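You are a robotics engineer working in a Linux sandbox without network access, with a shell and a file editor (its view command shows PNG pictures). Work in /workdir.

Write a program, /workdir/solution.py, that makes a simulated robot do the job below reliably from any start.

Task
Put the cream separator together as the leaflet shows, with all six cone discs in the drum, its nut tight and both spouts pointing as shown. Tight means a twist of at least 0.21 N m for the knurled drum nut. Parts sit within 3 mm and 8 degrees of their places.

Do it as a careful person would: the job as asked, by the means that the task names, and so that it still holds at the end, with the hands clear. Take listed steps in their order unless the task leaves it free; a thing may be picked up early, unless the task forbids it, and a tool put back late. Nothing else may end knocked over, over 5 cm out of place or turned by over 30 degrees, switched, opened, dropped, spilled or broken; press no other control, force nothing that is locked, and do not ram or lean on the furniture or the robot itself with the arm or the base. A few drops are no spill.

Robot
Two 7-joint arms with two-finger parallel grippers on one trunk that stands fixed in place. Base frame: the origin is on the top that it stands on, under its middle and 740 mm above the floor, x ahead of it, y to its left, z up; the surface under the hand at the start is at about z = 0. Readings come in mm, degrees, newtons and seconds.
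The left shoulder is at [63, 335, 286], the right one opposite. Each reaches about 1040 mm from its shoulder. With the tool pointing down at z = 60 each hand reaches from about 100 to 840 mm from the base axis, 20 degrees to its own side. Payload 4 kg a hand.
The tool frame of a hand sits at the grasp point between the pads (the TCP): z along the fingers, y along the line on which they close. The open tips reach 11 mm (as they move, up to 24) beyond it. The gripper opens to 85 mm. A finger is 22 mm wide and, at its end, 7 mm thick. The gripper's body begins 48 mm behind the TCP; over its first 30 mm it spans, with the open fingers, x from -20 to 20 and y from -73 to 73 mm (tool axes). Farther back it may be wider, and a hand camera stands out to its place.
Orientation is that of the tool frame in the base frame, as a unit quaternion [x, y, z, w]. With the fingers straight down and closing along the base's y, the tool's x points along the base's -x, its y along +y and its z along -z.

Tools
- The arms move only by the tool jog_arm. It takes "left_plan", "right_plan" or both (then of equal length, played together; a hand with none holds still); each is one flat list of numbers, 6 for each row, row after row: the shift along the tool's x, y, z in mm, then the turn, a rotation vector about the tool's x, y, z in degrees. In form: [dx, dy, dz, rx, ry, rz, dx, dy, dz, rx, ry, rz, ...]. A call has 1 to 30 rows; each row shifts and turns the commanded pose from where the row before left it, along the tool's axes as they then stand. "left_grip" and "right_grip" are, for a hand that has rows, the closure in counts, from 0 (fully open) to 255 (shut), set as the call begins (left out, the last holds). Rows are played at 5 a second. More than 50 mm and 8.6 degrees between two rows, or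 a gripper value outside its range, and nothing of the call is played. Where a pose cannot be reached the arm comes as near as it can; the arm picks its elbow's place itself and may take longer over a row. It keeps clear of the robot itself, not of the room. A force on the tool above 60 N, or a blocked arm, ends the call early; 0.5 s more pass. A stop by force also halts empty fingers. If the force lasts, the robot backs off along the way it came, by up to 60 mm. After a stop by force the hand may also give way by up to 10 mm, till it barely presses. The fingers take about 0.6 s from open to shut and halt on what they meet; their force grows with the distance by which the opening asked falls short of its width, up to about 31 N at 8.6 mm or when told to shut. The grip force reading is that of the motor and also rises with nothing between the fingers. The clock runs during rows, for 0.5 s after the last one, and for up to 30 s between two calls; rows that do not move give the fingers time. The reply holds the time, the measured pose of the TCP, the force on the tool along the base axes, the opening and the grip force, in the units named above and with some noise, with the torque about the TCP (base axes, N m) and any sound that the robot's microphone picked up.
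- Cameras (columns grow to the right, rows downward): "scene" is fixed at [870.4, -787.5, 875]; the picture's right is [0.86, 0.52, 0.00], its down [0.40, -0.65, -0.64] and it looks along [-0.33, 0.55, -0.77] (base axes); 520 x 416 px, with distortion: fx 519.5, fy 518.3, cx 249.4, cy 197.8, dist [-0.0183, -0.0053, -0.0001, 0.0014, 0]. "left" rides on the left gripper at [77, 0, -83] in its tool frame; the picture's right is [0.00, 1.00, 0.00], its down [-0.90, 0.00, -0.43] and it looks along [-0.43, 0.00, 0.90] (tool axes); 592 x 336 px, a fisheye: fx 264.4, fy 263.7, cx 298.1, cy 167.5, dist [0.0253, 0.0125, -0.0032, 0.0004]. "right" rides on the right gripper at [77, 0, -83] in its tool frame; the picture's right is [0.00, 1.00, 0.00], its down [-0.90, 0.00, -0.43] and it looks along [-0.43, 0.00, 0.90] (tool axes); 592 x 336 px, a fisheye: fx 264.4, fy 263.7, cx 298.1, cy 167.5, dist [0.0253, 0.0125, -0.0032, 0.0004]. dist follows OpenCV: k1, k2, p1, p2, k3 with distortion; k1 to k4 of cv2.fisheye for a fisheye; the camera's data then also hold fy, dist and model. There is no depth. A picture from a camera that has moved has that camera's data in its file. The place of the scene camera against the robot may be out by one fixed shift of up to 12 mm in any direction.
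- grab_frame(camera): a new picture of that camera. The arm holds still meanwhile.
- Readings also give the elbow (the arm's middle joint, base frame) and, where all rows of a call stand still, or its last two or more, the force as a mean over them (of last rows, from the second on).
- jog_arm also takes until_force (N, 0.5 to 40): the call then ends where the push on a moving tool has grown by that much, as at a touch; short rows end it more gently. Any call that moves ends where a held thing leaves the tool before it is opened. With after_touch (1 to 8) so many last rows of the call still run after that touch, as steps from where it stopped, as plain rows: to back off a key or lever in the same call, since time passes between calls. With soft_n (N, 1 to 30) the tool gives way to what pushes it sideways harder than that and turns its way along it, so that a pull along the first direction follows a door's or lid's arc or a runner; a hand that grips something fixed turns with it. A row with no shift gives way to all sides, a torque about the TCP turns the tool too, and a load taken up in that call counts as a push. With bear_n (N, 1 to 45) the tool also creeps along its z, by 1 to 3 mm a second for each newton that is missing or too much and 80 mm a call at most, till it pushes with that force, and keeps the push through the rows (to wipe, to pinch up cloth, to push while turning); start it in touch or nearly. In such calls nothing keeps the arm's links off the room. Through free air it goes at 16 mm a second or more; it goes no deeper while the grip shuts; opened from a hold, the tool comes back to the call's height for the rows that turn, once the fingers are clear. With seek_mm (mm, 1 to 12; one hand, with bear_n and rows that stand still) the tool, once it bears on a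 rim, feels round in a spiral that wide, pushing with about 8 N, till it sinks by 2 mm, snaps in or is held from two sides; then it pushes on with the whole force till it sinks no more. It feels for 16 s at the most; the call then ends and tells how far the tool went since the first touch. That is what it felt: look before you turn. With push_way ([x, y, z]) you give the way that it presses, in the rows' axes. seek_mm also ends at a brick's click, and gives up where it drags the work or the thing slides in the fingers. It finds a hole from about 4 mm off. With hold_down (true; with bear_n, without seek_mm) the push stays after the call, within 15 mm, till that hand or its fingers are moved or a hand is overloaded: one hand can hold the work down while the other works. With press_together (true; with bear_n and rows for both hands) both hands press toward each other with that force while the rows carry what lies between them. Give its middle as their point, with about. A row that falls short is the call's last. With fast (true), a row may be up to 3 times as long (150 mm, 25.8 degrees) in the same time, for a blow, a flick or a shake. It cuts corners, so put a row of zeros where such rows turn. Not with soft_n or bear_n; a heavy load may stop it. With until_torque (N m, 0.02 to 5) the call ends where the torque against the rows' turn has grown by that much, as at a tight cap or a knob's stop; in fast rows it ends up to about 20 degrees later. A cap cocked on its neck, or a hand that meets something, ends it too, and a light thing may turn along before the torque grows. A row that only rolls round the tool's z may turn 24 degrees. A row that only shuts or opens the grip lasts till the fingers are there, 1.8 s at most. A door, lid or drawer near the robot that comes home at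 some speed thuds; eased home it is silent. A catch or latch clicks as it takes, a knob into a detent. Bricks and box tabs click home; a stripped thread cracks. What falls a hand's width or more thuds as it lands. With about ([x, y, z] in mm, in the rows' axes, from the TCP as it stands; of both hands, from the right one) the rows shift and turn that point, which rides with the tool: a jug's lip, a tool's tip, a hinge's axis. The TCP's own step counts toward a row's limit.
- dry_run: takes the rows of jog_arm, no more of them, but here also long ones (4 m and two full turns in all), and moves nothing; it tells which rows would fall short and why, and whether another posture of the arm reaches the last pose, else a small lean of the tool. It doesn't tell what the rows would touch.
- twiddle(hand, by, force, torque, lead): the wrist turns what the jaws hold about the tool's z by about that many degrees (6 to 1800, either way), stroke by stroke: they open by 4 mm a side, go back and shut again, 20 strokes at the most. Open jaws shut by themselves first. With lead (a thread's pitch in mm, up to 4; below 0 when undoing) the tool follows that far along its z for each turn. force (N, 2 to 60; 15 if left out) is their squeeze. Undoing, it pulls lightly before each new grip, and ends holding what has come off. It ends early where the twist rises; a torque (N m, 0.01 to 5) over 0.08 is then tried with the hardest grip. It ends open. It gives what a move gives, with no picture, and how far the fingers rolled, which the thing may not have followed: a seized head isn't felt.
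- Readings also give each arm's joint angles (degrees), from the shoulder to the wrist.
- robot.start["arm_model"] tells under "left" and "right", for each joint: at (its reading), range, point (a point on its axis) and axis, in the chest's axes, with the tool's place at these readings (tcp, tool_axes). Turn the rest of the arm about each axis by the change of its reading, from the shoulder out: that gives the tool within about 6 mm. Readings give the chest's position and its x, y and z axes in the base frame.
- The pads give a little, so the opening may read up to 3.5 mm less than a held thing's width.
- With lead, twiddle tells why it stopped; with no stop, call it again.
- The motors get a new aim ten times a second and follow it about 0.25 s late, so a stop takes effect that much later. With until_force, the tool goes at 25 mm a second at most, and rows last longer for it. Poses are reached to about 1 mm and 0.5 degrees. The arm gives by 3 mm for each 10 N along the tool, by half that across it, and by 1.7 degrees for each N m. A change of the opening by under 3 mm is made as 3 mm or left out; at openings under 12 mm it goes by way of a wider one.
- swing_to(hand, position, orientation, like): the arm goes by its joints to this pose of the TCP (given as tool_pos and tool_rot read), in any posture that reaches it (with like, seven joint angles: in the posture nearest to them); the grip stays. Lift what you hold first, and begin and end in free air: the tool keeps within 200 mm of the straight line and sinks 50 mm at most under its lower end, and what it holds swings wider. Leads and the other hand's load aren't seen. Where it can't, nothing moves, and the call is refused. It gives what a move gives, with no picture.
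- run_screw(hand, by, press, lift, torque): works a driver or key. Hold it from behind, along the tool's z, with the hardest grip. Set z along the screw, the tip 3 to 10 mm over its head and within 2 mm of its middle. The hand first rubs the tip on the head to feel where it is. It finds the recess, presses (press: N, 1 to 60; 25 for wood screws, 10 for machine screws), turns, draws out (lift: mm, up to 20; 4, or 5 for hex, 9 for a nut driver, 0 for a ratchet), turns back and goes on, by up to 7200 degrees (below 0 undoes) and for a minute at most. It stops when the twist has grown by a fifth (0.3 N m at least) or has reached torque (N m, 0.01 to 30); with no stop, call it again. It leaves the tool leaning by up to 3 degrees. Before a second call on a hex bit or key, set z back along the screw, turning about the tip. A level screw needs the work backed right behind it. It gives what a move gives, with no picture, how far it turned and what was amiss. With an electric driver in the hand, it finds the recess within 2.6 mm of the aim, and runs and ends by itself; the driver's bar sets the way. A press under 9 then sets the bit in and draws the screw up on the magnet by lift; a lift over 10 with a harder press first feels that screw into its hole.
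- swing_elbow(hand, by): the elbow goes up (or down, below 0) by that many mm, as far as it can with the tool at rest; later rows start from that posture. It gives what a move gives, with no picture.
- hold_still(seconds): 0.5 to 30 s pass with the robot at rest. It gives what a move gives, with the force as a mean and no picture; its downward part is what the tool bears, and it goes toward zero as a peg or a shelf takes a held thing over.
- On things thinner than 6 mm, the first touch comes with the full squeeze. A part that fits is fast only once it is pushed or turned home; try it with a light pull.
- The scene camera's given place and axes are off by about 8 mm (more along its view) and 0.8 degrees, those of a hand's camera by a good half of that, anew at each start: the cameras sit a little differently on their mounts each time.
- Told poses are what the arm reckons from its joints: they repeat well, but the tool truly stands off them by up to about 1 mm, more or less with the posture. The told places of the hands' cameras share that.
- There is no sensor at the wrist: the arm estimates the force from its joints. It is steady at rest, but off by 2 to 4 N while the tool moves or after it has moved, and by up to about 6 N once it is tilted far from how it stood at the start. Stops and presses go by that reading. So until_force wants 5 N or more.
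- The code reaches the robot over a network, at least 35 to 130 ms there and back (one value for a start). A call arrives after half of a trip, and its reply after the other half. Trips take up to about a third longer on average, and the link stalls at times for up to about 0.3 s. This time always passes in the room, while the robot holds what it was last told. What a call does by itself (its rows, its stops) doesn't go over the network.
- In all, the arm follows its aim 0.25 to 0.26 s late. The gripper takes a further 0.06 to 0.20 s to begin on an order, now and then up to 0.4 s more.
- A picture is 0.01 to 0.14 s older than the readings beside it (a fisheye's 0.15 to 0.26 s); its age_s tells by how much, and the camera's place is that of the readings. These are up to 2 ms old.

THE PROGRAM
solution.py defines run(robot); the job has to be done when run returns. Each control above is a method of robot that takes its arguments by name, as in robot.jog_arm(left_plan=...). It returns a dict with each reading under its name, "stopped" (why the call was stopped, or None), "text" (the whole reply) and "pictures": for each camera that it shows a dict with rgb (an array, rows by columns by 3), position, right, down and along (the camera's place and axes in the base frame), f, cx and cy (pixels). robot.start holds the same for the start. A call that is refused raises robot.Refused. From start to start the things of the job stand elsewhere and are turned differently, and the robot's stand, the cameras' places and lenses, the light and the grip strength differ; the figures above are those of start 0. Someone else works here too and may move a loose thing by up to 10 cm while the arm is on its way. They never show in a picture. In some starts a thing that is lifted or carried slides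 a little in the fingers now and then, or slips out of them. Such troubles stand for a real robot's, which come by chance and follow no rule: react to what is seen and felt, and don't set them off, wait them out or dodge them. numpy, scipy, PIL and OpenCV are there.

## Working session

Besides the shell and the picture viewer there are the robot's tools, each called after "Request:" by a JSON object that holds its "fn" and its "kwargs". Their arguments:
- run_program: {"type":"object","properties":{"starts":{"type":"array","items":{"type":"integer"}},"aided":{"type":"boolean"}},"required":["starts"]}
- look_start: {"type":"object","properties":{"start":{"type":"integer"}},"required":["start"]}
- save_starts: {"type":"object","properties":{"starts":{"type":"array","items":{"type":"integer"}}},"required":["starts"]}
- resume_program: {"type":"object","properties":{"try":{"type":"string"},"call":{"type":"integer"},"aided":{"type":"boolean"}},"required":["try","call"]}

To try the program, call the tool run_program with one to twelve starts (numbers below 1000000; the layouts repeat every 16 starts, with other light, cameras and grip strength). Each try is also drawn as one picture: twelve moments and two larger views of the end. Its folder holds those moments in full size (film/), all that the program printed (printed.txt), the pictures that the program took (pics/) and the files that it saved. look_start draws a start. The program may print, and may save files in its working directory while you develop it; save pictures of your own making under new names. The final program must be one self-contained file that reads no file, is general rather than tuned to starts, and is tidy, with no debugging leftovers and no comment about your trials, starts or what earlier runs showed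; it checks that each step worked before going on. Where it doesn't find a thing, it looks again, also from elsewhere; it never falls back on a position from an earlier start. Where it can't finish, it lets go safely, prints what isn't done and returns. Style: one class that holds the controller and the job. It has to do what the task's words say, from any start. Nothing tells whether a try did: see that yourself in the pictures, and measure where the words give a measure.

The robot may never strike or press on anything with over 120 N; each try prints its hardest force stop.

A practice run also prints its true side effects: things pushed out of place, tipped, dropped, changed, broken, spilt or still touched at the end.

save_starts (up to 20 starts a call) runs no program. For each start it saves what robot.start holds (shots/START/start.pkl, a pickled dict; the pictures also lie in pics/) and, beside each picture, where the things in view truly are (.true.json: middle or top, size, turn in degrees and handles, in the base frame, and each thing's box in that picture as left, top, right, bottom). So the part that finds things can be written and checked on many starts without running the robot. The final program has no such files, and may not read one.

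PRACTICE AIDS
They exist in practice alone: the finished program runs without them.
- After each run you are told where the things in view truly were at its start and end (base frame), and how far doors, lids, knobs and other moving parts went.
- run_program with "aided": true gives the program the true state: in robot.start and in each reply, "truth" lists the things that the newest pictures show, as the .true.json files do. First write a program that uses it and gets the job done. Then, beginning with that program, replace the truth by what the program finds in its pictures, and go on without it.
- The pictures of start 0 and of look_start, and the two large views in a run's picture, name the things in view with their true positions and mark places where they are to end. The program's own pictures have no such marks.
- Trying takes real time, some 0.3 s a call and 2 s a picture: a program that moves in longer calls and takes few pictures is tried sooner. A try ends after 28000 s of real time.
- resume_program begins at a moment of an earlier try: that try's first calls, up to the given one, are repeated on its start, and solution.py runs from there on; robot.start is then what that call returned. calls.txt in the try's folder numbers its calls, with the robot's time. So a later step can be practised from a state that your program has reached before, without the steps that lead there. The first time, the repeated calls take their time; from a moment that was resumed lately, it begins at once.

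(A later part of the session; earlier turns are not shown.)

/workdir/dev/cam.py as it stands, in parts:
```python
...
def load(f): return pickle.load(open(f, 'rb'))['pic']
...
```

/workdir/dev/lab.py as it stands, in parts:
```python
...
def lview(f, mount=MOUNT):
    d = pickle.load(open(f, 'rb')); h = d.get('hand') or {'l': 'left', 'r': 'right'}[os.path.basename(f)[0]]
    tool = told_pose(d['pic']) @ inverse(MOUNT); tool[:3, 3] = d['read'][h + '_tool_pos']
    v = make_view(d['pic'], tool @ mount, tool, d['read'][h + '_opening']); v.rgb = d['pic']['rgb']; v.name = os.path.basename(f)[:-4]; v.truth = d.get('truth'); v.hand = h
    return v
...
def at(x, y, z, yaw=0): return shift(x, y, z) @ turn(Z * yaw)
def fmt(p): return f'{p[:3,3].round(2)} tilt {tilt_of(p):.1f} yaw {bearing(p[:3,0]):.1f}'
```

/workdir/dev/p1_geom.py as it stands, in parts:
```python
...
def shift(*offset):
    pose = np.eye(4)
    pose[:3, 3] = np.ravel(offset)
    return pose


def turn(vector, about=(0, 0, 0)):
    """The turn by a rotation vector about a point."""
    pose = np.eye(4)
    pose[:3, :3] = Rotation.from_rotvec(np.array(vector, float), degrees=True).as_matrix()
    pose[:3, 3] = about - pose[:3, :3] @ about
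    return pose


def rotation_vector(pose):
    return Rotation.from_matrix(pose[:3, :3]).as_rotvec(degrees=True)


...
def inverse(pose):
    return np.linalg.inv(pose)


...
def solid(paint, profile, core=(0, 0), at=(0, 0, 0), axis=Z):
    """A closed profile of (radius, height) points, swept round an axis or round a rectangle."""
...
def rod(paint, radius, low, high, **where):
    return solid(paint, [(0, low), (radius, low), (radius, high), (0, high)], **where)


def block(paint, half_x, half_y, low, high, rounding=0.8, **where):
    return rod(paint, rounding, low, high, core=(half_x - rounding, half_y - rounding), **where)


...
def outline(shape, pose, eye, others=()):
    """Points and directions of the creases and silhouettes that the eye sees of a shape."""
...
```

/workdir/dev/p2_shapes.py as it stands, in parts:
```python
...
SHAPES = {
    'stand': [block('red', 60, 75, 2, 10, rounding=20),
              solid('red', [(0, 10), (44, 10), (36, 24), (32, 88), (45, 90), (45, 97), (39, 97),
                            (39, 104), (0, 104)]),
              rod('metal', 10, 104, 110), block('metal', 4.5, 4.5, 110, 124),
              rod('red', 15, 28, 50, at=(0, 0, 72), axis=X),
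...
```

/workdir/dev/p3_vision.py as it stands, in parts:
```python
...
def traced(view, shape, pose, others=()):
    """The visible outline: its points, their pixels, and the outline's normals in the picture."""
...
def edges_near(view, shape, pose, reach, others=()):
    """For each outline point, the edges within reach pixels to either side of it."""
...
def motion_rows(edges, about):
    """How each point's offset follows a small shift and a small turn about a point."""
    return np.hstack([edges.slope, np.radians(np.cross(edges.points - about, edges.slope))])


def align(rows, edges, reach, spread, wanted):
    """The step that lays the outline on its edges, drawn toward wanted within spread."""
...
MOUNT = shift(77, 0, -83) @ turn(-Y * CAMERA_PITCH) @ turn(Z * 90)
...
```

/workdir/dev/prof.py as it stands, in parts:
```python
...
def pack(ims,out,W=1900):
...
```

```bash
cd /workdir/dev; cat prof.py cam.py e5.py offcal.py; ls ../runs/006_start4 ../runs/005_start4 ../runs/004_start4 ../runs/007_start0; ls ../v | head -100
```

```text
from offcal import *
def cal(f):
    n=f.split('/')[-1][0]
    return fixed(load(f), np.load(f'../runs/004_start4/cal_{n}.npy')[:6])
def grid(im, x0, y0, s, flip=True, step=10):
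    im=im.copy(); h,w=im.shape[:2]
    for k in range(int(np.ceil(x0/step))*step, int(x0+w/s)+1, step):
        u=int(round((k-x0)*s)); 
        for v in range(0,h,4): im[v:v+1,min(u,w-1)]=(0,255,255)
        cv2.putText(im,str(k),(u+1,h-4),0,0.38,(0,0,255),1)
    for k in range(int(np.ceil((y0-h/s)/step))*step, int(y0)+1, step):
        v=int(round((y0-k)*s))
        im[min(v,h-1),::4]=(0,255,255); cv2.putText(im,str(k),(1,v-1),0,0.38,(0,0,255),1)
    return im
def side(P, o, x0, x1, z0, z1, s=5, ex=None):
    o=np.array(o,float)
    if ex is None:
        d=np.asarray(P['position'])-o; ex=np.cross([0,0,1],d); ex/=np.linalg.norm(ex)
    ex=np.array(ex,float)
    return grid(ortho(P,o+ex*x0+[0,0,z1],ex,[0,0,-1],int((x1-x0)*s),int((z1-z0)*s),1/s),x0,z1,s)
def top(P,o,r,s=5):
    o=np.array(o,float)
    return grid(ortho(P,o+[-r,r,0],[1,0,0],[0,-1,0],int(2*r*s),int(2*r*s),1/s),-r,r,s)
def pack(ims,out,W=1900):
    rows=[[]];w=0
    for im in ims:
        if w+im.shape[1]>W: rows.append([]);w=0
        rows[-1].append(im);w+=im.shape[1]
    R=[]
    for r in rows:
        h=max(i.shape[0] for i in r); c=np.zeros((h,W,3),np.uint8);x=0
        for i in r: c[:i.shape[0],x:x+i.shape[1]]=i;x+=i.shape[1]
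        R.append(c)
    save(out,np.vstack(R))
A='../runs/004_start4/%s.pkl'; B5='../runs/005_start4/%s.pkl'
import numpy as np, cv2, pickle, json
def basis(P): return np.array([P['right'], P['down'], P['along']], float)
def K(P): return np.array([[P['f'], 0, P['cx']], [0, P['fy'], P['cy']], [0, 0, 1.]])
def project(P, X):
    X = np.asarray(X, float); c = (X - np.asarray(P['position'])) @ basis(P).T
    d = P['dist']
    if P['model'] == 'fisheye':
        r = np.hypot(c[..., 0], c[..., 1]) + 1e-9; t = np.arctan2(r, c[..., 2]); t2 = t * t
        s = t * (1 + t2 * (d[0] + t2 * (d[1] + t2 * (d[2] + t2 * d[3])))) / r
        x, y = c[..., 0] * s, c[..., 1] * s
    else:
        a, b = c[..., 0] / c[..., 2], c[..., 1] / c[..., 2]; r2 = a * a + b * b
        k = 1 + r2 * (d[0] + r2 * (d[1] + r2 * d[4]))
        x = a * k + 2 * d[2] * a * b + d[3] * (r2 + 2 * a * a); y = b * k + d[2] * (r2 + 2 * b * b) + 2 * d[3] * a * b
    return np.stack([x * P['f'] + P['cx'], y * P['fy'] + P['cy']], -1)
def ray(P, uv):
    uv = np.ascontiguousarray(uv, float).reshape(-1, 1, 2)
    if P['model'] == 'fisheye': n = cv2.fisheye.undistortPoints(uv, K(P), np.array(P['dist'], float))
    else: n = cv2.undistortPoints(uv, K(P), np.array(P['dist'], float))
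    v = np.c_[n.reshape(-1, 2), np.ones(len(n))] @ basis(P)
    return v / np.linalg.norm(v, axis=1, keepdims=True)
def onz(P, uv, z):
    v = ray(P, uv); c = np.asarray(P['position'])
    return c + v * ((z - c[2]) / v[:, 2])[:, None]
def tri(obs):
    A = np.zeros((3, 3)); b = np.zeros(3)
    for P, uv in obs:
        v = ray(P, uv)[0]; M = np.eye(3) - np.outer(v, v); A += M; b += M @ np.asarray(P['position'])
    return np.linalg.solve(A, b)
def ortho(P, o, ex, ey, w, h, res):
    u, v = np.meshgrid(np.arange(w) * res, np.arange(h) * res)
    X = np.asarray(o, float) + u[..., None] * np.asarray(ex, float) + v[..., None] * np.asarray(ey, float)
    m = project(P, X).astype(np.float32)
    return cv2.remap(P['rgb'], m[..., 0], m[..., 1], cv2.INTER_CUBIC)
def load(f): return pickle.load(open(f, 'rb'))['pic']
def loadpng(f):
    P = json.load(open(f[:-4] + '.json')); P['rgb'] = cv2.imread(f)[:, :, ::-1].copy(); return P
def save(f, rgb): cv2.imwrite(f, np.ascontiguousarray(rgb[:, :, ::-1]))
def run(robot):
    b = Lab(robot)
    st = b.T['separator stand']; S = np.array([*st['centre'][:2], 0.]) - 11 * heading(st['yaw'])
    for h, sg, ys in (('left', 1, (120, 400)), ('right', -1, (-520, -230))):
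        for i, y in enumerate(ys): b.view(h, f'{h[0]}_over{i}', shift(590, y, 300) @ pointing_down(0))
        if h == 'left': b.travel(h, shift(420, 420, 300) @ pointing_down(0))
    for h, sg in (('right', -1), ('left', 1)):
        az = bearing(S - SHOULDER[h])
        for i, r in enumerate((-120, 0, 120)):
            b.view(h, f'{h[0]}_cal{i}', shift(S - 25 * heading(az) + Z * 195) @ pointing_down(az + r), 195)
        if FULL:
            for i, r in enumerate((-90, 90, 140 * sg)):
                b.view(h, f'{h[0]}_stand{i}', b.aim(S + Z * 80, 190, az + r, 62), 220)
            T = b.T
            def c(n, off=(0, 0, 0)): return np.array(T[n]['centre']) + apply(turn(Z * T[n]['yaw']), off)
            if h == 'right':
                items = dict(bottom=(c('drum bottom'), 190), ring=(c('sealing ring'), 160), disc=(np.array(b.discs[4]), 160), hood=(c('drum hood'), 170), float=(c('float'), 190), tap=(c('sealing ring', (85, 95, 40)), 200))
                if NUT: items['nut'] = (np.array(NUT), 150)
            else:
                items = dict(crank=(c('crank'), 165), blue=(c('skim milk spout', (13.5, 19, 0)), 200), yellow=(c('cream spout', (-13.5, 19, 0)), 200), chamber=(c('float chamber'), 180), tank=(c('milk tank'), 230))
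            for n, (p, d) in items.items():
                az = bearing(p - SHOULDER[h])
                for i, (r, pitch) in enumerate(((-110, 25), (0, 15), (100, 50))):
                    g = b.aim(p, d, az + r, pitch)
                    if g[2, 3] < 125 and n not in ('nut', 'disc', 'crank'): g = shift(Z * (125 - g[2, 3])) @ g
                    b.view(h, f'{h[0]}_{n}{i}', g, 165)
        b.travel(h, shift(450, sg * 450, 300) @ pointing_down(0))
"""offline hand-eye calibration from table texture"""
from cam import *
from scipy.spatial.transform import Rotation as Rot
from scipy.optimize import least_squares
import glob, itertools
def fixed(P, x):
    Bm = basis(P); Q = dict(P)
    u,_,vt=np.linalg.svd(Bm); Bm=u@vt
    Q['position'] = np.asarray(P['position']) + x[:3] @ Bm
    B2 = Rot.from_rotvec(np.radians(x[3:6])).as_matrix().T @ Bm
    Q['right'], Q['down'], Q['along'] = B2
    if len(x) > 6:
        Q['f'] = P['f'] * (1 + x[6] / 100); Q['fy'] = P['fy'] * (1 + x[6] / 100)
    return Q
O = np.array([250, -700.]); W, H = 520, 1300
def orth(P, z):
    u, v = np.meshgrid(np.arange(W), np.arange(H)); X = np.dstack([O[0] + u, O[1] + v, np.full(u.shape, z)])
    m = project(P, X).astype(np.float32)
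    g = np.log(P['rgb'].astype(np.float32).mean(2) + 10)
    dark = cv2.dilate((P['rgb'].max(2) < 70).astype(np.uint8), np.ones((9, 9), np.uint8)) == 0
    dark[205:] = False
    im = cv2.remap(g, m[..., 0], m[..., 1], cv2.INTER_CUBIC)
    ok = cv2.remap(dark.astype(np.uint8), m[..., 0], m[..., 1], cv2.INTER_NEAREST)
    d = X - P['position']; L = np.linalg.norm(d, axis=2)
    ok = ok & (L / 264 / (-d[..., 2] / L) < 2.4)
    bp = cv2.GaussianBlur(im, (0, 0), 1.3) - cv2.GaussianBlur(im, (0, 0), 5)
    bp = bp / np.sqrt(cv2.GaussianBlur(bp * bp, (0, 0), 8) + 0.004 ** 2)
    return np.clip(128 + 45 * bp, 0, 255).astype(np.uint8), cv2.erode(ok.astype(np.uint8), np.ones((25, 25), np.uint8))
def matches(Ps, z):
    os_ = [orth(P, z) for P in Ps]; out = []
    for i, j in itertools.combinations(range(len(Ps)), 2):
        ok = os_[i][1] & os_[j][1]
        if ok.sum() < 2000: continue
        p = cv2.goodFeaturesToTrack(os_[i][0], 60, 0.02, 15, mask=ok, blockSize=15)
        if p is None: continue
        q, st, er = cv2.calcOpticalFlowPyrLK(os_[i][0], os_[j][0], p, None, winSize=(31, 31), maxLevel=2)
        for a, b, s in zip(p[:, 0], q[:, 0], st[:, 0]):
            if not s or np.linalg.norm(a - b) > 20: continue
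            A = cv2.getRectSubPix(os_[i][0], (31, 31), tuple(map(float, a))); Bq = cv2.getRectSubPix(os_[j][0], (31, 31), tuple(map(float, b)))
            if cv2.matchTemplate(A, Bq, cv2.TM_CCOEFF_NORMED)[0, 0] > 0.85:
                out.append((i, j, project(Ps[i], [*(O + a), z]), project(Ps[j], [*(O + b), z])))
    return out
def calibrate(Ps, npar=6, verbose=True):
    x = np.zeros(npar + 1)
    for it in range(3):
        M = matches([fixed(P, x[:-1]) for P in Ps], 0) ; M = [m + (0,) for m in M] + [m + (10,) for m in matches([fixed(P, x[:-1]) for P in Ps], 10)]
        G = {}
        for i, j, a, b, z in M: G.setdefault((i, j), []).append(np.r_[a, b, z])
        G = {k: np.array(v) for k, v in G.items()}
        def res(x):
            Q = [fixed(P, x[:-1]) for P in Ps]; r = []
            for (i, j), m in G.items():
                e = [(onz(Q[i], m[:, :2], z + x[-1]) - onz(Q[j], m[:, 2:4], z + x[-1]))[:, :2] for z in (0, 10)]
                pick = np.linalg.norm(e[0], axis=1) < np.linalg.norm(e[1], axis=1)
                r.append(np.where(pick[:, None], e[0], e[1]).ravel())
            return np.concatenate(r)
        s = least_squares(res, x, loss='cauchy', f_scale=[2, .7, .4][it], diff_step=None, x_scale=1.0); x = s.x
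        if verbose: print(len(M), len(G), x.round(2), 'med', np.median(np.abs(s.fun)).round(3))
    return x
if __name__ == '__main__':
    import sys
    for h in 'rl':
        fs = sorted(glob.glob(f'{sys.argv[1]}/{h}_*.pkl')); Ps = [load(f) for f in fs]
        x = calibrate(Ps); calibrate(Ps, 7)
        np.save(f'{sys.argv[1]}/cal_{h}.npy', x)
../runs/004_start4:
cal_l.npy
cal_r.npy
calls.txt
film.png
l_all_a.pkl
l_all_b.pkl
l_blue_a.pkl
l_blue_b.pkl
l_cham_a.pkl
l_cham_b.pkl
l_crank_a.pkl
l_crank_b.pkl
l_spouts_b.pkl
l_stand_a.pkl
l_stand_b.pkl
l_stand_c.pkl
l_stand_d.pkl
l_tank_a.pkl
l_tank_b.pkl
l_yell_a.pkl
printed.txt
r_all_a.pkl
r_all_b.pkl
r_bott_a.pkl
r_bott_b.pkl
r_crank_b.pkl
r_disc_a.pkl
r_disc_b.pkl
r_hood_a.pkl
r_hood_b.pkl
r_nut_a.pkl
r_ring_a.pkl
r_ring_b.pkl
r_stand_a.pkl
r_stand_b.pkl
r_stand_c.pkl
r_stand_d.pkl
r_stand_e.pkl
r_tap_a.pkl
r_tap_b.pkl
solution.py

../runs/005_start4:
calls.txt
film
film.png
l_blue_held.pkl
l_blue_pre.pkl
l_bottom_under0.pkl
l_bottom_under1.pkl
l_chamber_held.pkl
l_chamber_pre.pkl
l_disc_under0.pkl
l_disc_under1.pkl
l_float_under0.pkl
l_float_under1.pkl
l_hood_under0.pkl
l_hood_under1.pkl
l_open0.pkl
l_open10.pkl
l_open25.pkl
l_open40.pkl
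l_open55.pkl
l_open70.pkl
l_open85.pkl
l_tank_held.pkl
l_tank_pre.pkl
l_yellow_held.pkl
l_yellow_pre.pkl
pics
printed.txt
r_blue_under0.pkl
r_blue_under1.pkl
r_bottom_held.pkl
r_bottom_pre.pkl
r_chamber_under0.pkl
r_chamber_under1.pkl
r_disc_held.pkl
r_disc_pre.pkl
r_float_held.pkl
r_float_pre.pkl
r_hood_held.pkl
r_hood_pre.pkl
r_tank_under0.pkl
r_tank_under1.pkl
r_yellow_under0.pkl
r_yellow_under1.pkl
solution.py

../runs/006_start4:
calls.txt
film
film.png
l_blue0.pkl
l_blue1.pkl
l_blue2.pkl
l_cal0.pkl
l_cal1.pkl
l_cal2.pkl
l_chamber0.pkl
l_chamber1.pkl
l_chamber2.pkl
l_crank0.pkl
l_crank1.pkl
l_crank2.pkl
l_over0.pkl
l_over1.pkl
l_stand0.pkl
l_stand1.pkl
l_stand2.pkl
l_tank0.pkl
l_tank1.pkl
l_tank2.pkl
l_yellow0.pkl
l_yellow1.pkl
l_yellow2.pkl
pics
printed.txt
r_bottom0.pkl
r_bottom1.pkl
r_bottom2.pkl
r_cal0.pkl
r_cal1.pkl
r_cal2.pkl
r_disc0.pkl
r_disc1.pkl
r_disc2.pkl
r_float0.pkl
r_float1.pkl
r_float2.pkl
r_hood0.pkl
r_hood1.pkl
r_hood2.pkl
r_nut0.pkl
r_nut1.pkl
r_nut2.pkl
r_over0.pkl
r_over1.pkl
r_ring0.pkl
r_ring1.pkl
r_ring2.pkl
r_stand0.pkl
r_stand1.pkl
r_stand2.pkl
r_tap0.pkl
r_tap1.pkl
r_tap2.pkl
solution.py

../runs/007_start0:
calls.txt
film
film.png
l_cal0.pkl
l_cal1.pkl
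l_cal2.pkl
l_over0.pkl
l_over1.pkl
pics
printed.txt
r_cal0.pkl
r_cal1.pkl
r_cal2.pkl
r_over0.pkl
r_over1.pkl
solution.py
a.png
b.png
```

View /workdir/start0/pics/000_scene.png

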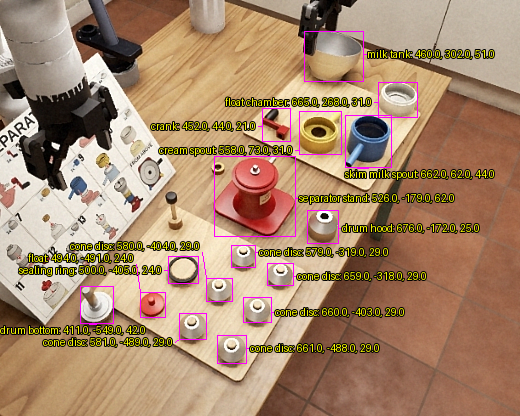

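```bash
cd /workdir/dev; cat > t1.py <<'EOF'
from lab import *
import json
R='../runs/006_start4/'
def mnt(h):
    x=np.load(f'../runs/004_start4/cal_{h}.npy'); return MOUNT@shift(x[:3])@turn(x[3:6])
v=lview(R+'r_over0.pkl'); T={}
for f in glob.glob(R+'*.pkl'):
    for t in pickle.load(open(f,'rb'))['truth']:
        T.setdefault((t['name'],tuple(t['centre'])),t)
for k,t in sorted(T.items()): print({a:b for a,b in t.items() if a!='box'})
ims=[]
for n in ['r_stand0','r_stand1','r_stand2','l_stand0','l_stand1','l_stand2','r_cal0','r_cal1','r_cal2']:
    v=lview(R+n+'.pkl',mnt(n[0])); ims.append(v.rgb)
pack(ims,'../v/a.png',W=1776)
EOF
python3 t1.py
```

```text
{'name': 'cone disc', 'centre': [595.0, -321.0, 29.0], 'size': [48.0, 48.0, 16.0], 'yaw': 90.0, 'tilt': 0, 'foot_top_z': [21.0, 37.0]}
{'name': 'cone disc', 'centre': [595.0, -236.0, 29.0], 'size': [48.0, 48.0, 16.0], 'yaw': 90.0, 'tilt': 0, 'foot_top_z': [21.0, 37.0]}
{'name': 'cone disc', 'centre': [596.0, -406.0, 29.0], 'size': [48.0, 48.0, 16.0], 'yaw': 90.0, 'tilt': 0, 'foot_top_z': [21.0, 37.0]}
{'name': 'cone disc', 'centre': [675.0, -321.0, 29.0], 'size': [48.0, 48.0, 16.0], 'yaw': 90.0, 'tilt': 0, 'foot_top_z': [21.0, 37.0]}
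{'name': 'cone disc', 'centre': [675.0, -236.0, 29.0], 'size': [48.0, 48.0, 16.0], 'yaw': 90.0, 'tilt': 0, 'foot_top_z': [21.0, 37.0]}
{'name': 'cone disc', 'centre': [676.0, -406.0, 29.0], 'size': [48.0, 48.0, 16.0], 'yaw': 90.0, 'tilt': 0, 'foot_top_z': [21.0, 37.0]}
{'name': 'crank', 'centre': [423.0, 149.0, 21.0], 'size': [69.0, 22.0, 76.0], 'yaw': 88.0, 'tilt': 90, 'foot_top_z': [10.0, 32.0]}
{'name': 'cream spout', 'centre': [527.0, 180.0, 31.0], 'size': [114.0, 125.0, 42.0], 'yaw': 138.0, 'tilt': 0, 'foot_top_z': [10.0, 52.0]}
{'name': 'drum bottom', 'centre': [471.0, -413.0, 52.0], 'size': [58.0, 58.0, 83.0], 'yaw': 47.0, 'tilt': 0, 'foot_top_z': [10.0, 93.0]}
{'name': 'drum bottom', 'centre': [521.0, -401.0, 52.0], 'size': [58.0, 58.0, 83.0], 'yaw': 45.0, 'tilt': 0, 'foot_top_z': [10.0, 93.0]}
{'name': 'drum hood', 'centre': [673.0, -75.0, 25.0], 'size': [58.0, 58.0, 49.0], 'yaw': 31.0, 'tilt': 0, 'foot_top_z': [0.0, 49.0]}
{'name': 'float', 'centre': [410.0, -288.0, 24.0], 'size': [44.0, 44.0, 28.0], 'yaw': 84.0, 'tilt': 0, 'foot_top_z': [10.0, 38.0]}
{'name': 'float chamber', 'centre': [653.0, 369.0, 31.0], 'size': [87.0, 87.0, 42.0], 'yaw': -144.0, 'tilt': 0, 'foot_top_z': [10.0, 52.0]}
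{'name': 'milk tank', 'centre': [446.0, 314.0, 53.0], 'size': [148.0, 144.0, 85.0], 'yaw': 88.0, 'tilt': 0, 'foot_top_z': [10.0, 95.0]}
{'name': 'sealing ring', 'centre': [515.0, -321.0, 24.0], 'size': [58.0, 58.0, 4.0], 'yaw': 90.0, 'tilt': 0, 'foot_top_z': [22.0, 26.0]}
{'name': 'separator stand', 'centre': [520.0, -75.0, 62.0], 'size': [142.0, 150.0, 124.0], 'yaw': 90.0, 'tilt': 0, 'foot_top_z': [0.0, 124.0]}
{'name': 'skim milk spout', 'centre': [632.0, 171.0, 44.0], 'size': [114.0, 125.0, 68.0], 'yaw': 38.0, 'tilt': 0, 'foot_top_z': [10.0, 78.0]}
```

View /workdir/v/a.png

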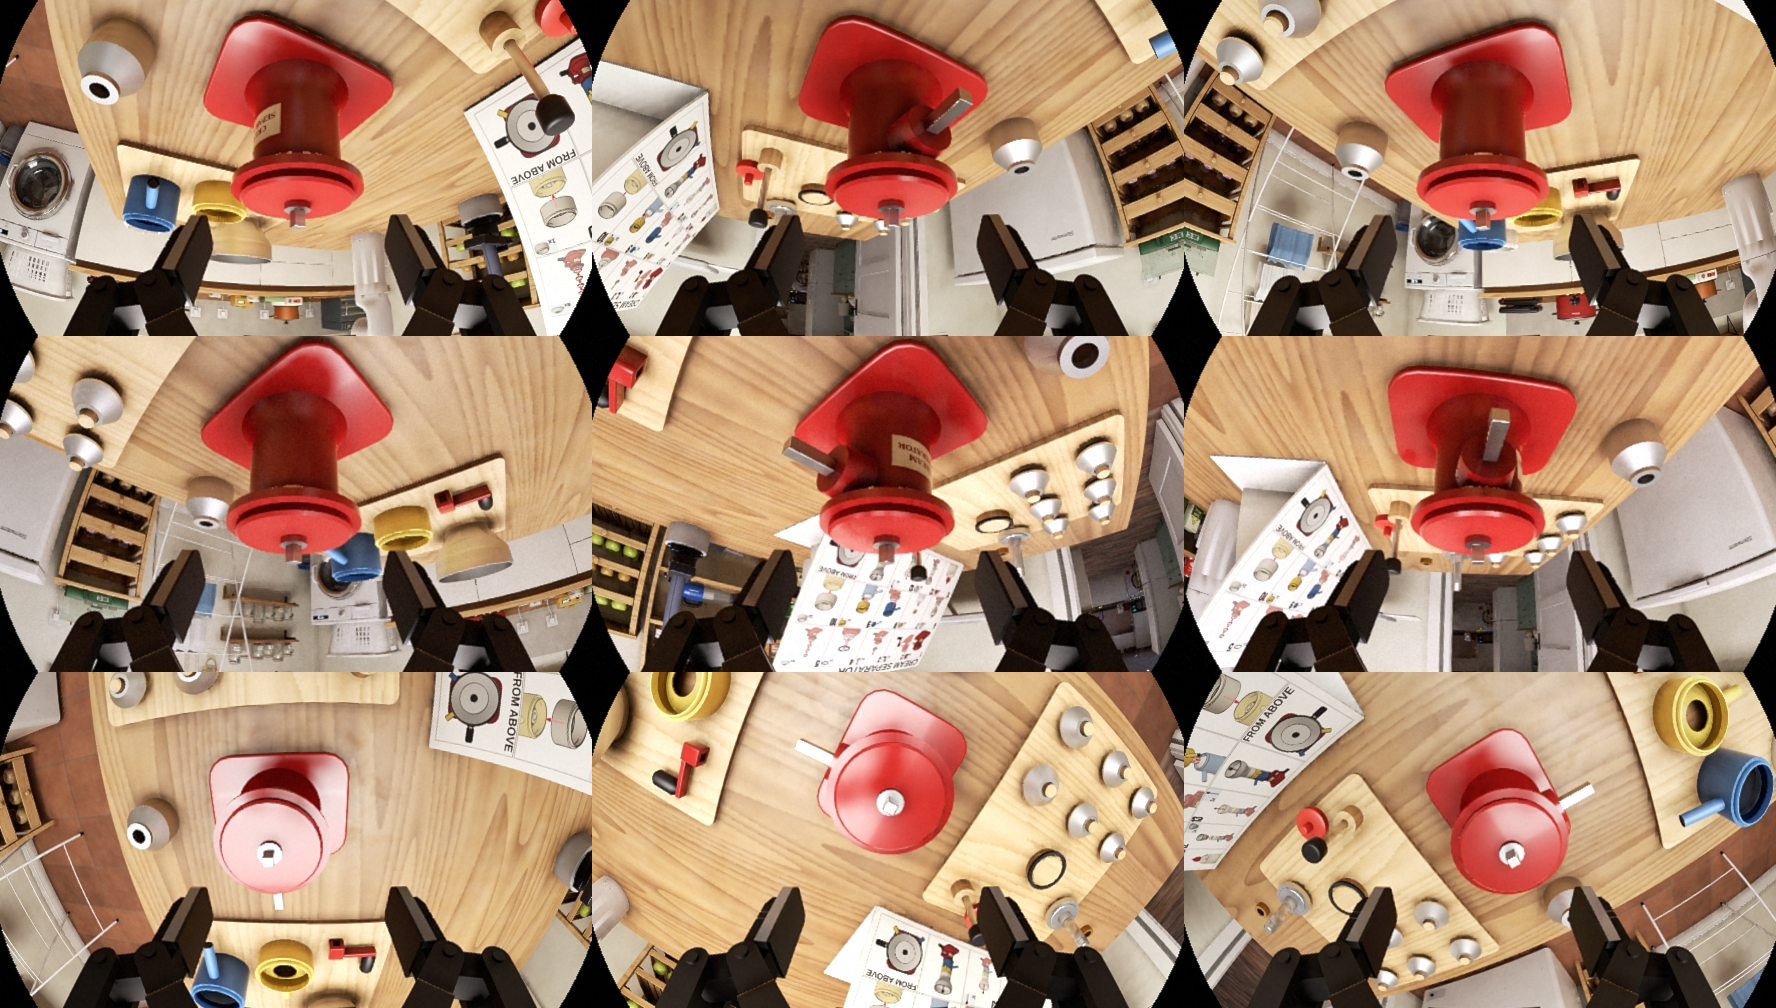

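```bash
cd /workdir/dev; cat > fitgeo.py <<'EOF'
from lab import *
from scipy.spatial import cKDTree
R6='../runs/006_start4/'; R4='../runs/004_start4/'; R5='../runs/005_start4/'
def mnt(h):
    f=f'mount4_{h}.npy'
    if os.path.exists(f): return np.load(f)
    x=np.load(f'../runs/004_start4/cal_{h}.npy'); return MOUNT@shift(x[:3])@turn(x[3:6])
def V(f): 
    return lview(f+'.pkl',mnt(os.path.basename(f)[0]))
def fit(build, P, groups, fixed=(), sig=1.5, reaches=(4,3,2,2,1.5), spread=(3,3,.05,.05,.05,.05), vs=0.4, verbose=True):
    """groups: list of [views, pose(, spread)]; each view gets own small shift."""
    P=dict(P); P0=dict(P); names=[k for k in P if k not in fixed]
    views=[(g,v) for g,G in enumerate(groups) for v in G[0]]
    n=len(names); N=n+6*len(groups)+3*len(views)
    anchors=[G[1].copy() for G in groups]
    for g,v in views: v.d=np.zeros(3)
    for reach in reaches:
        sh=build(**P); pert=[build(**{**P,k:P[k]+0.15}) for k in names]
        rows=[];E=[]
        for i,(g,v) in enumerate(views):
            pose=shift(v.d)@groups[g][1]
            e=edges_near(v,sh,pose,reach)
            if e is None: continue
            J=np.zeros((len(e.points),N))
            _,dirs=outline(sh,pose,v.pose[:3,3])
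            for j,s2 in enumerate(pert):
                q,_=outline(s2,pose,v.pose[:3,3]); d,ix=cKDTree(q).query(e.points)
                J[:,j]=np.where(d<0.6,((q[ix]-e.points)*e.slope).sum(1)/0.15,0)
            J[:,n+6*g:n+6*g+6]=motion_rows(e,pose[:3,3]); o=n+6*len(groups)+3*i; J[:,o:o+3]=e.slope
            rows.append(J);E.append(e)
        sp=np.r_[[sig/4]*n,np.concatenate([np.array(G[2] if len(G)>2 else spread)/4 for G in groups]),[vs/4]*3*len(views)]
        want=np.r_[[P0[k]-P[k] for k in names],np.concatenate([np.r_[a[:3,3]-G[1][:3,3],rotation_vector(a@inverse(G[1]))] for a,G in zip(anchors,groups)]),np.concatenate([-v.d for g,v in views])]
        st,sup=align(np.vstack(rows),E,reach,sp,want)
        for j,k in enumerate(names): P[k]+=st[j]
        for g,G in enumerate(groups):
            s=st[n+6*g:n+6*g+6]; G[1]=shift(s[:3])@turn(s[3:],G[1][:3,3])@G[1]
        for i,(g,v) in enumerate(views): v.d=v.d+st[n+6*len(groups)+3*i:][:3]
    if verbose:
        print('support %.3f'%sup.mean(),' '.join(f'{k}={P[k]:.2f}' for k in P))
        for G in groups: print('  ',fmt(G[1]),' dview',np.abs([v.d for v in G[0]]).mean(0).round(2))
    return P
def show(build,P,groups,out='../v/a.png',size=600,pick=None,raw=False,W=1900):
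    ims=[]; sh=build(**P); i=0
    for G in groups:
        for v in G[0]:
            if pick is None or i in pick:
                pose=shift(getattr(v,'d',np.zeros(3)))@G[1]
                ims.append(over2(v,sh,pose,size,raw))
            i+=1
    pack(ims,out,W)
def over2(v,sh,pose,size,raw=False,pad=6):
    px=traced(v,sh,pose)[1]
    lo=np.maximum(px.min(0).astype(int)-pad,0); hi=np.minimum(px.max(0).astype(int)+pad,v.rgb.shape[1::-1]); s=size/max(hi-lo)
    im=cv2.resize(v.rgb[lo[1]:hi[1],lo[0]:hi[0]],None,fx=s,fy=s,interpolation=cv2.INTER_CUBIC)
    if not raw:
        for u in ((px-lo+0.5)*s-0.5): cv2.circle(im,tuple(np.round(u*8).astype(int)),10,(0,255,0),-1,cv2.LINE_AA,3)
    cv2.putText(im,v.name,(2,12),0,0.45,(0,0,255),1); return im
EOF
cat > g_stand.py <<'EOF'
from fitgeo import *
def build(px,py,pr,ph,rf,zf0,zf1,rs,zs,rc,zc,sq,zt,rb,xb,zb,sq2,xe,rcol,rcol0):
    return [block('red', px, py, 0, ph, rounding=pr),
              solid('red', [(0, 10), (rcol0, 14), (rcol, zf0), (rf, zf0), (rf, zf1), (rs, zf1), (rs, zs), (0, zs)]),
              rod('metal', rc, zs, zc), block('metal', sq, sq, zc, zt, rounding=.3),
              rod('red', rb, 28, xb, at=(0, 0, zb), axis=X),
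              block('metal', sq2, sq2, xb, xe, at=(0, 0, zb), axis=X, rounding=.3)]
P=dict(px=59,py=74,pr=20,ph=10,rf=45,zf0=90,zf1=97,rs=39,zs=104,rc=10,zc=110,sq=4.5,zt=124,rb=15,xb=50,zb=72,sq2=4.5,xe=82,rcol=32,rcol0=35)
vs=[V(R6+f'{h}_{k}{i}') for k in ('stand','cal') for h in 'rl' for i in range(3)]+[V(R4+f'r_stand_{c}') for c in 'abcde']+[V(R4+f'l_stand_{c}') for c in 'abcd']
G=[[vs,at(520,-86,0,90),(3,3,.1,.05,.05,2)]]
P=fit(build,P,G,vs=.7)
P=fit(build,P,G,vs=.7)
show(build,P,G,pick=[0,1,4,5,6,7],size=630)
EOF
time python3 g_stand.py
```

```text
support 0.590 px=58.33 py=74.77 pr=21.42 ph=9.81 rf=46.01 zf0=93.32 zf1=99.44 rs=39.74 zs=104.72 rc=9.10 zc=111.46 sq=3.71 zt=122.96 rb=15.92 xb=50.14 zb=74.11 sq2=4.31 xe=81.84 rcol=31.50 rcol0=33.74
   [ 5.2008e+02 -8.5870e+01  4.0000e-02] tilt 0.0 yaw 90.0  dview [0.15 0.21 0.24]
support 0.592 px=58.30 py=74.84 pr=22.04 ph=9.96 rf=46.01 zf0=93.60 zf1=99.61 rs=39.73 zs=104.87 rc=9.07 zc=111.65 sq=3.70 zt=122.99 rb=16.01 xb=50.13 zb=74.37 sq2=4.30 xe=81.77 rcol=31.53 rcol0=33.56
   [ 5.2009e+02 -8.5870e+01  6.0000e-02] tilt 0.0 yaw 90.0  dview [0.15 0.2  0.24]
real	0m28.894s
user	0m30.122s
sys	0m0.584s
```

View /workdir/v/a.png

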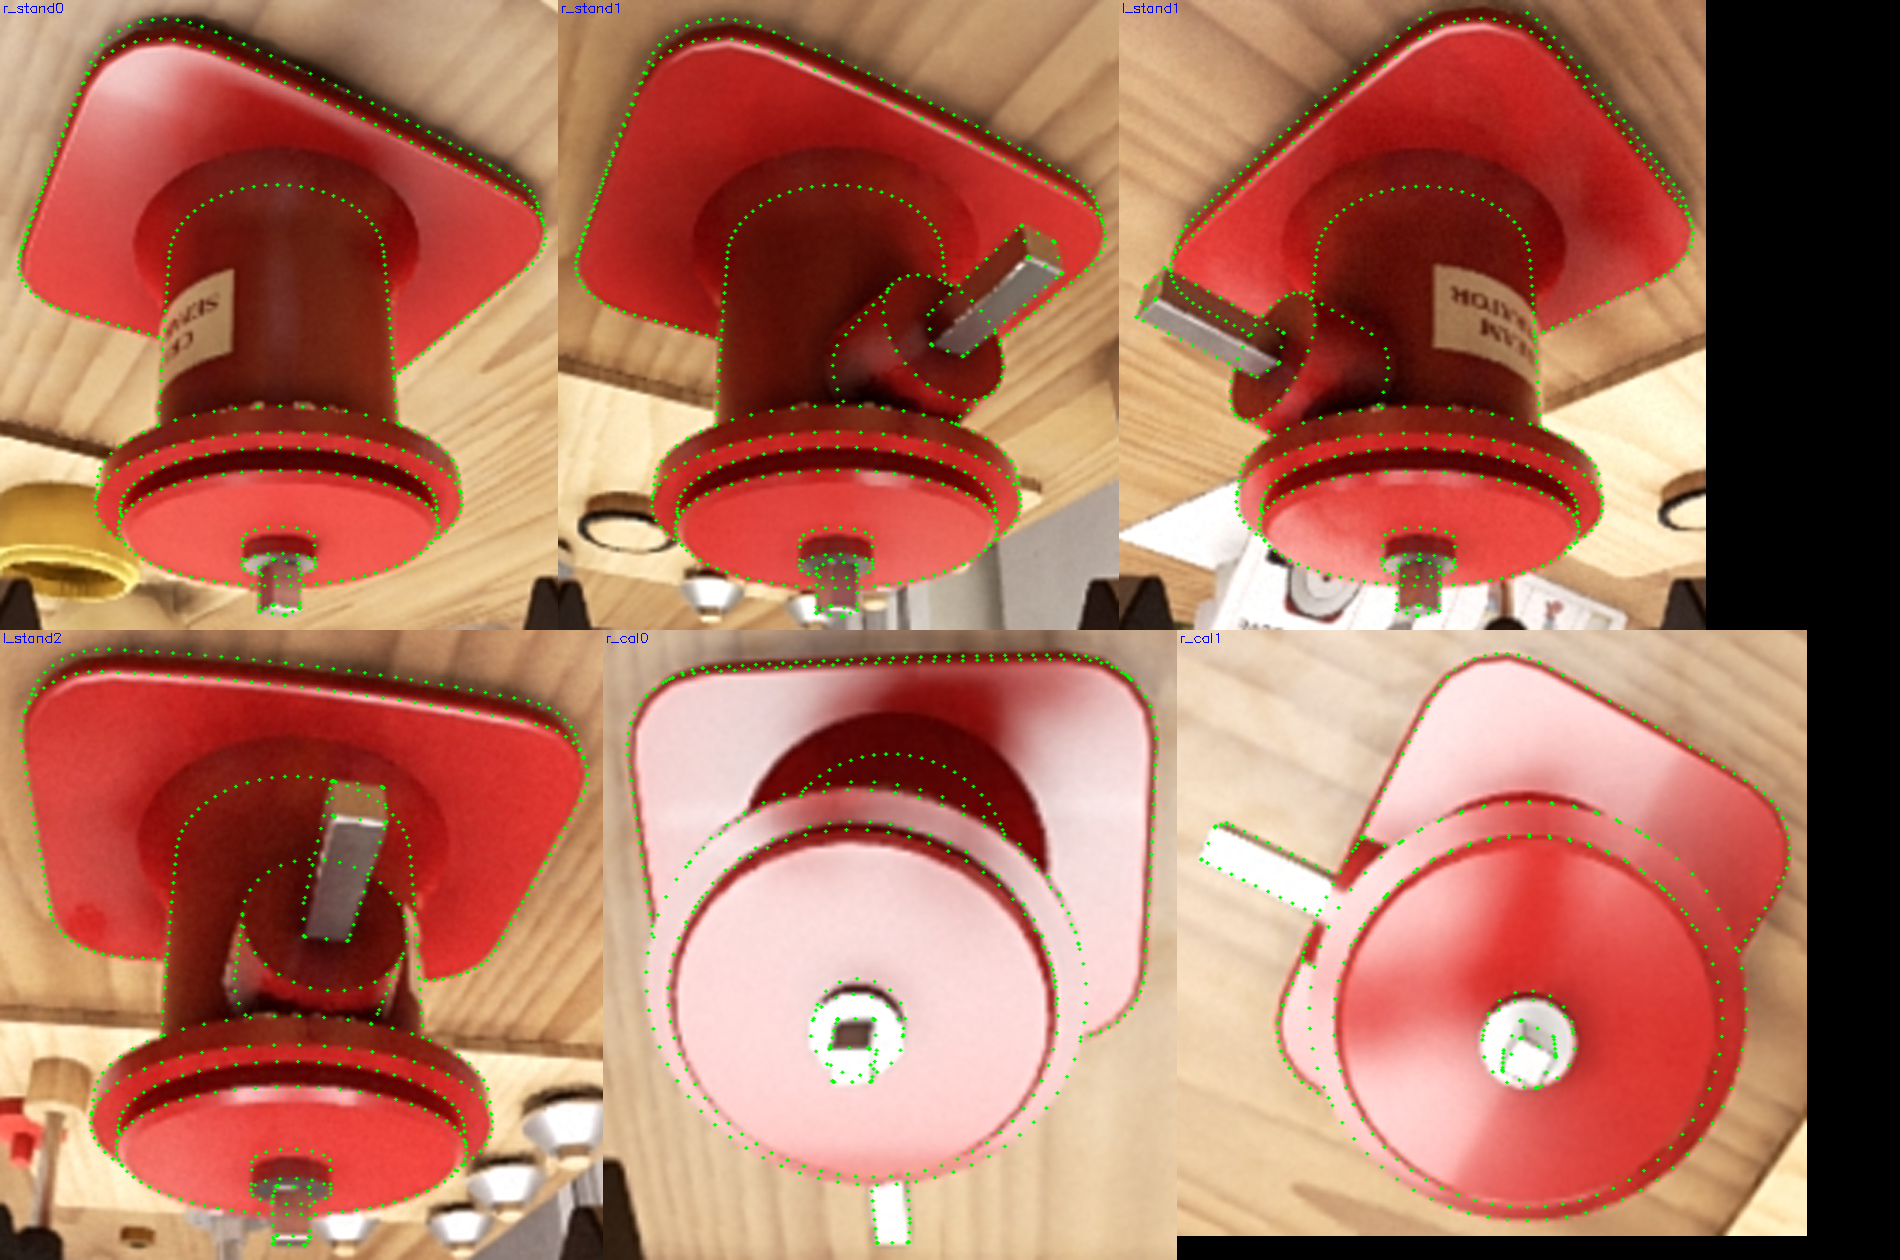

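```bash
cd /workdir/dev; cat > t2.py <<'EOF'
from fitgeo import *
ims=[]
for n,key,p in [('bottom','drum bottom',at(521,-401,10)),('hood','drum hood',at(673,-75,0)),('nut','drum nut',at(453,-533,0))]:
    for i in range(3):
        v=V(R6+f'r_{n}{i}'); ims.append(over2(v,SHAPES[key],p,470,True,pad=12))
for n in ('l_bottom_under0','l_bottom_under1','l_hood_under0'):
    v=V(R5+n); ims.append(cv2.resize(v.rgb[40:240,198:398],None,fx=2.35,fy=2.35,interpolation=cv2.INTER_CUBIC))
pack(ims,'../v/a.png')
EOF
python3 t2.py
```

```text
(no output)
```

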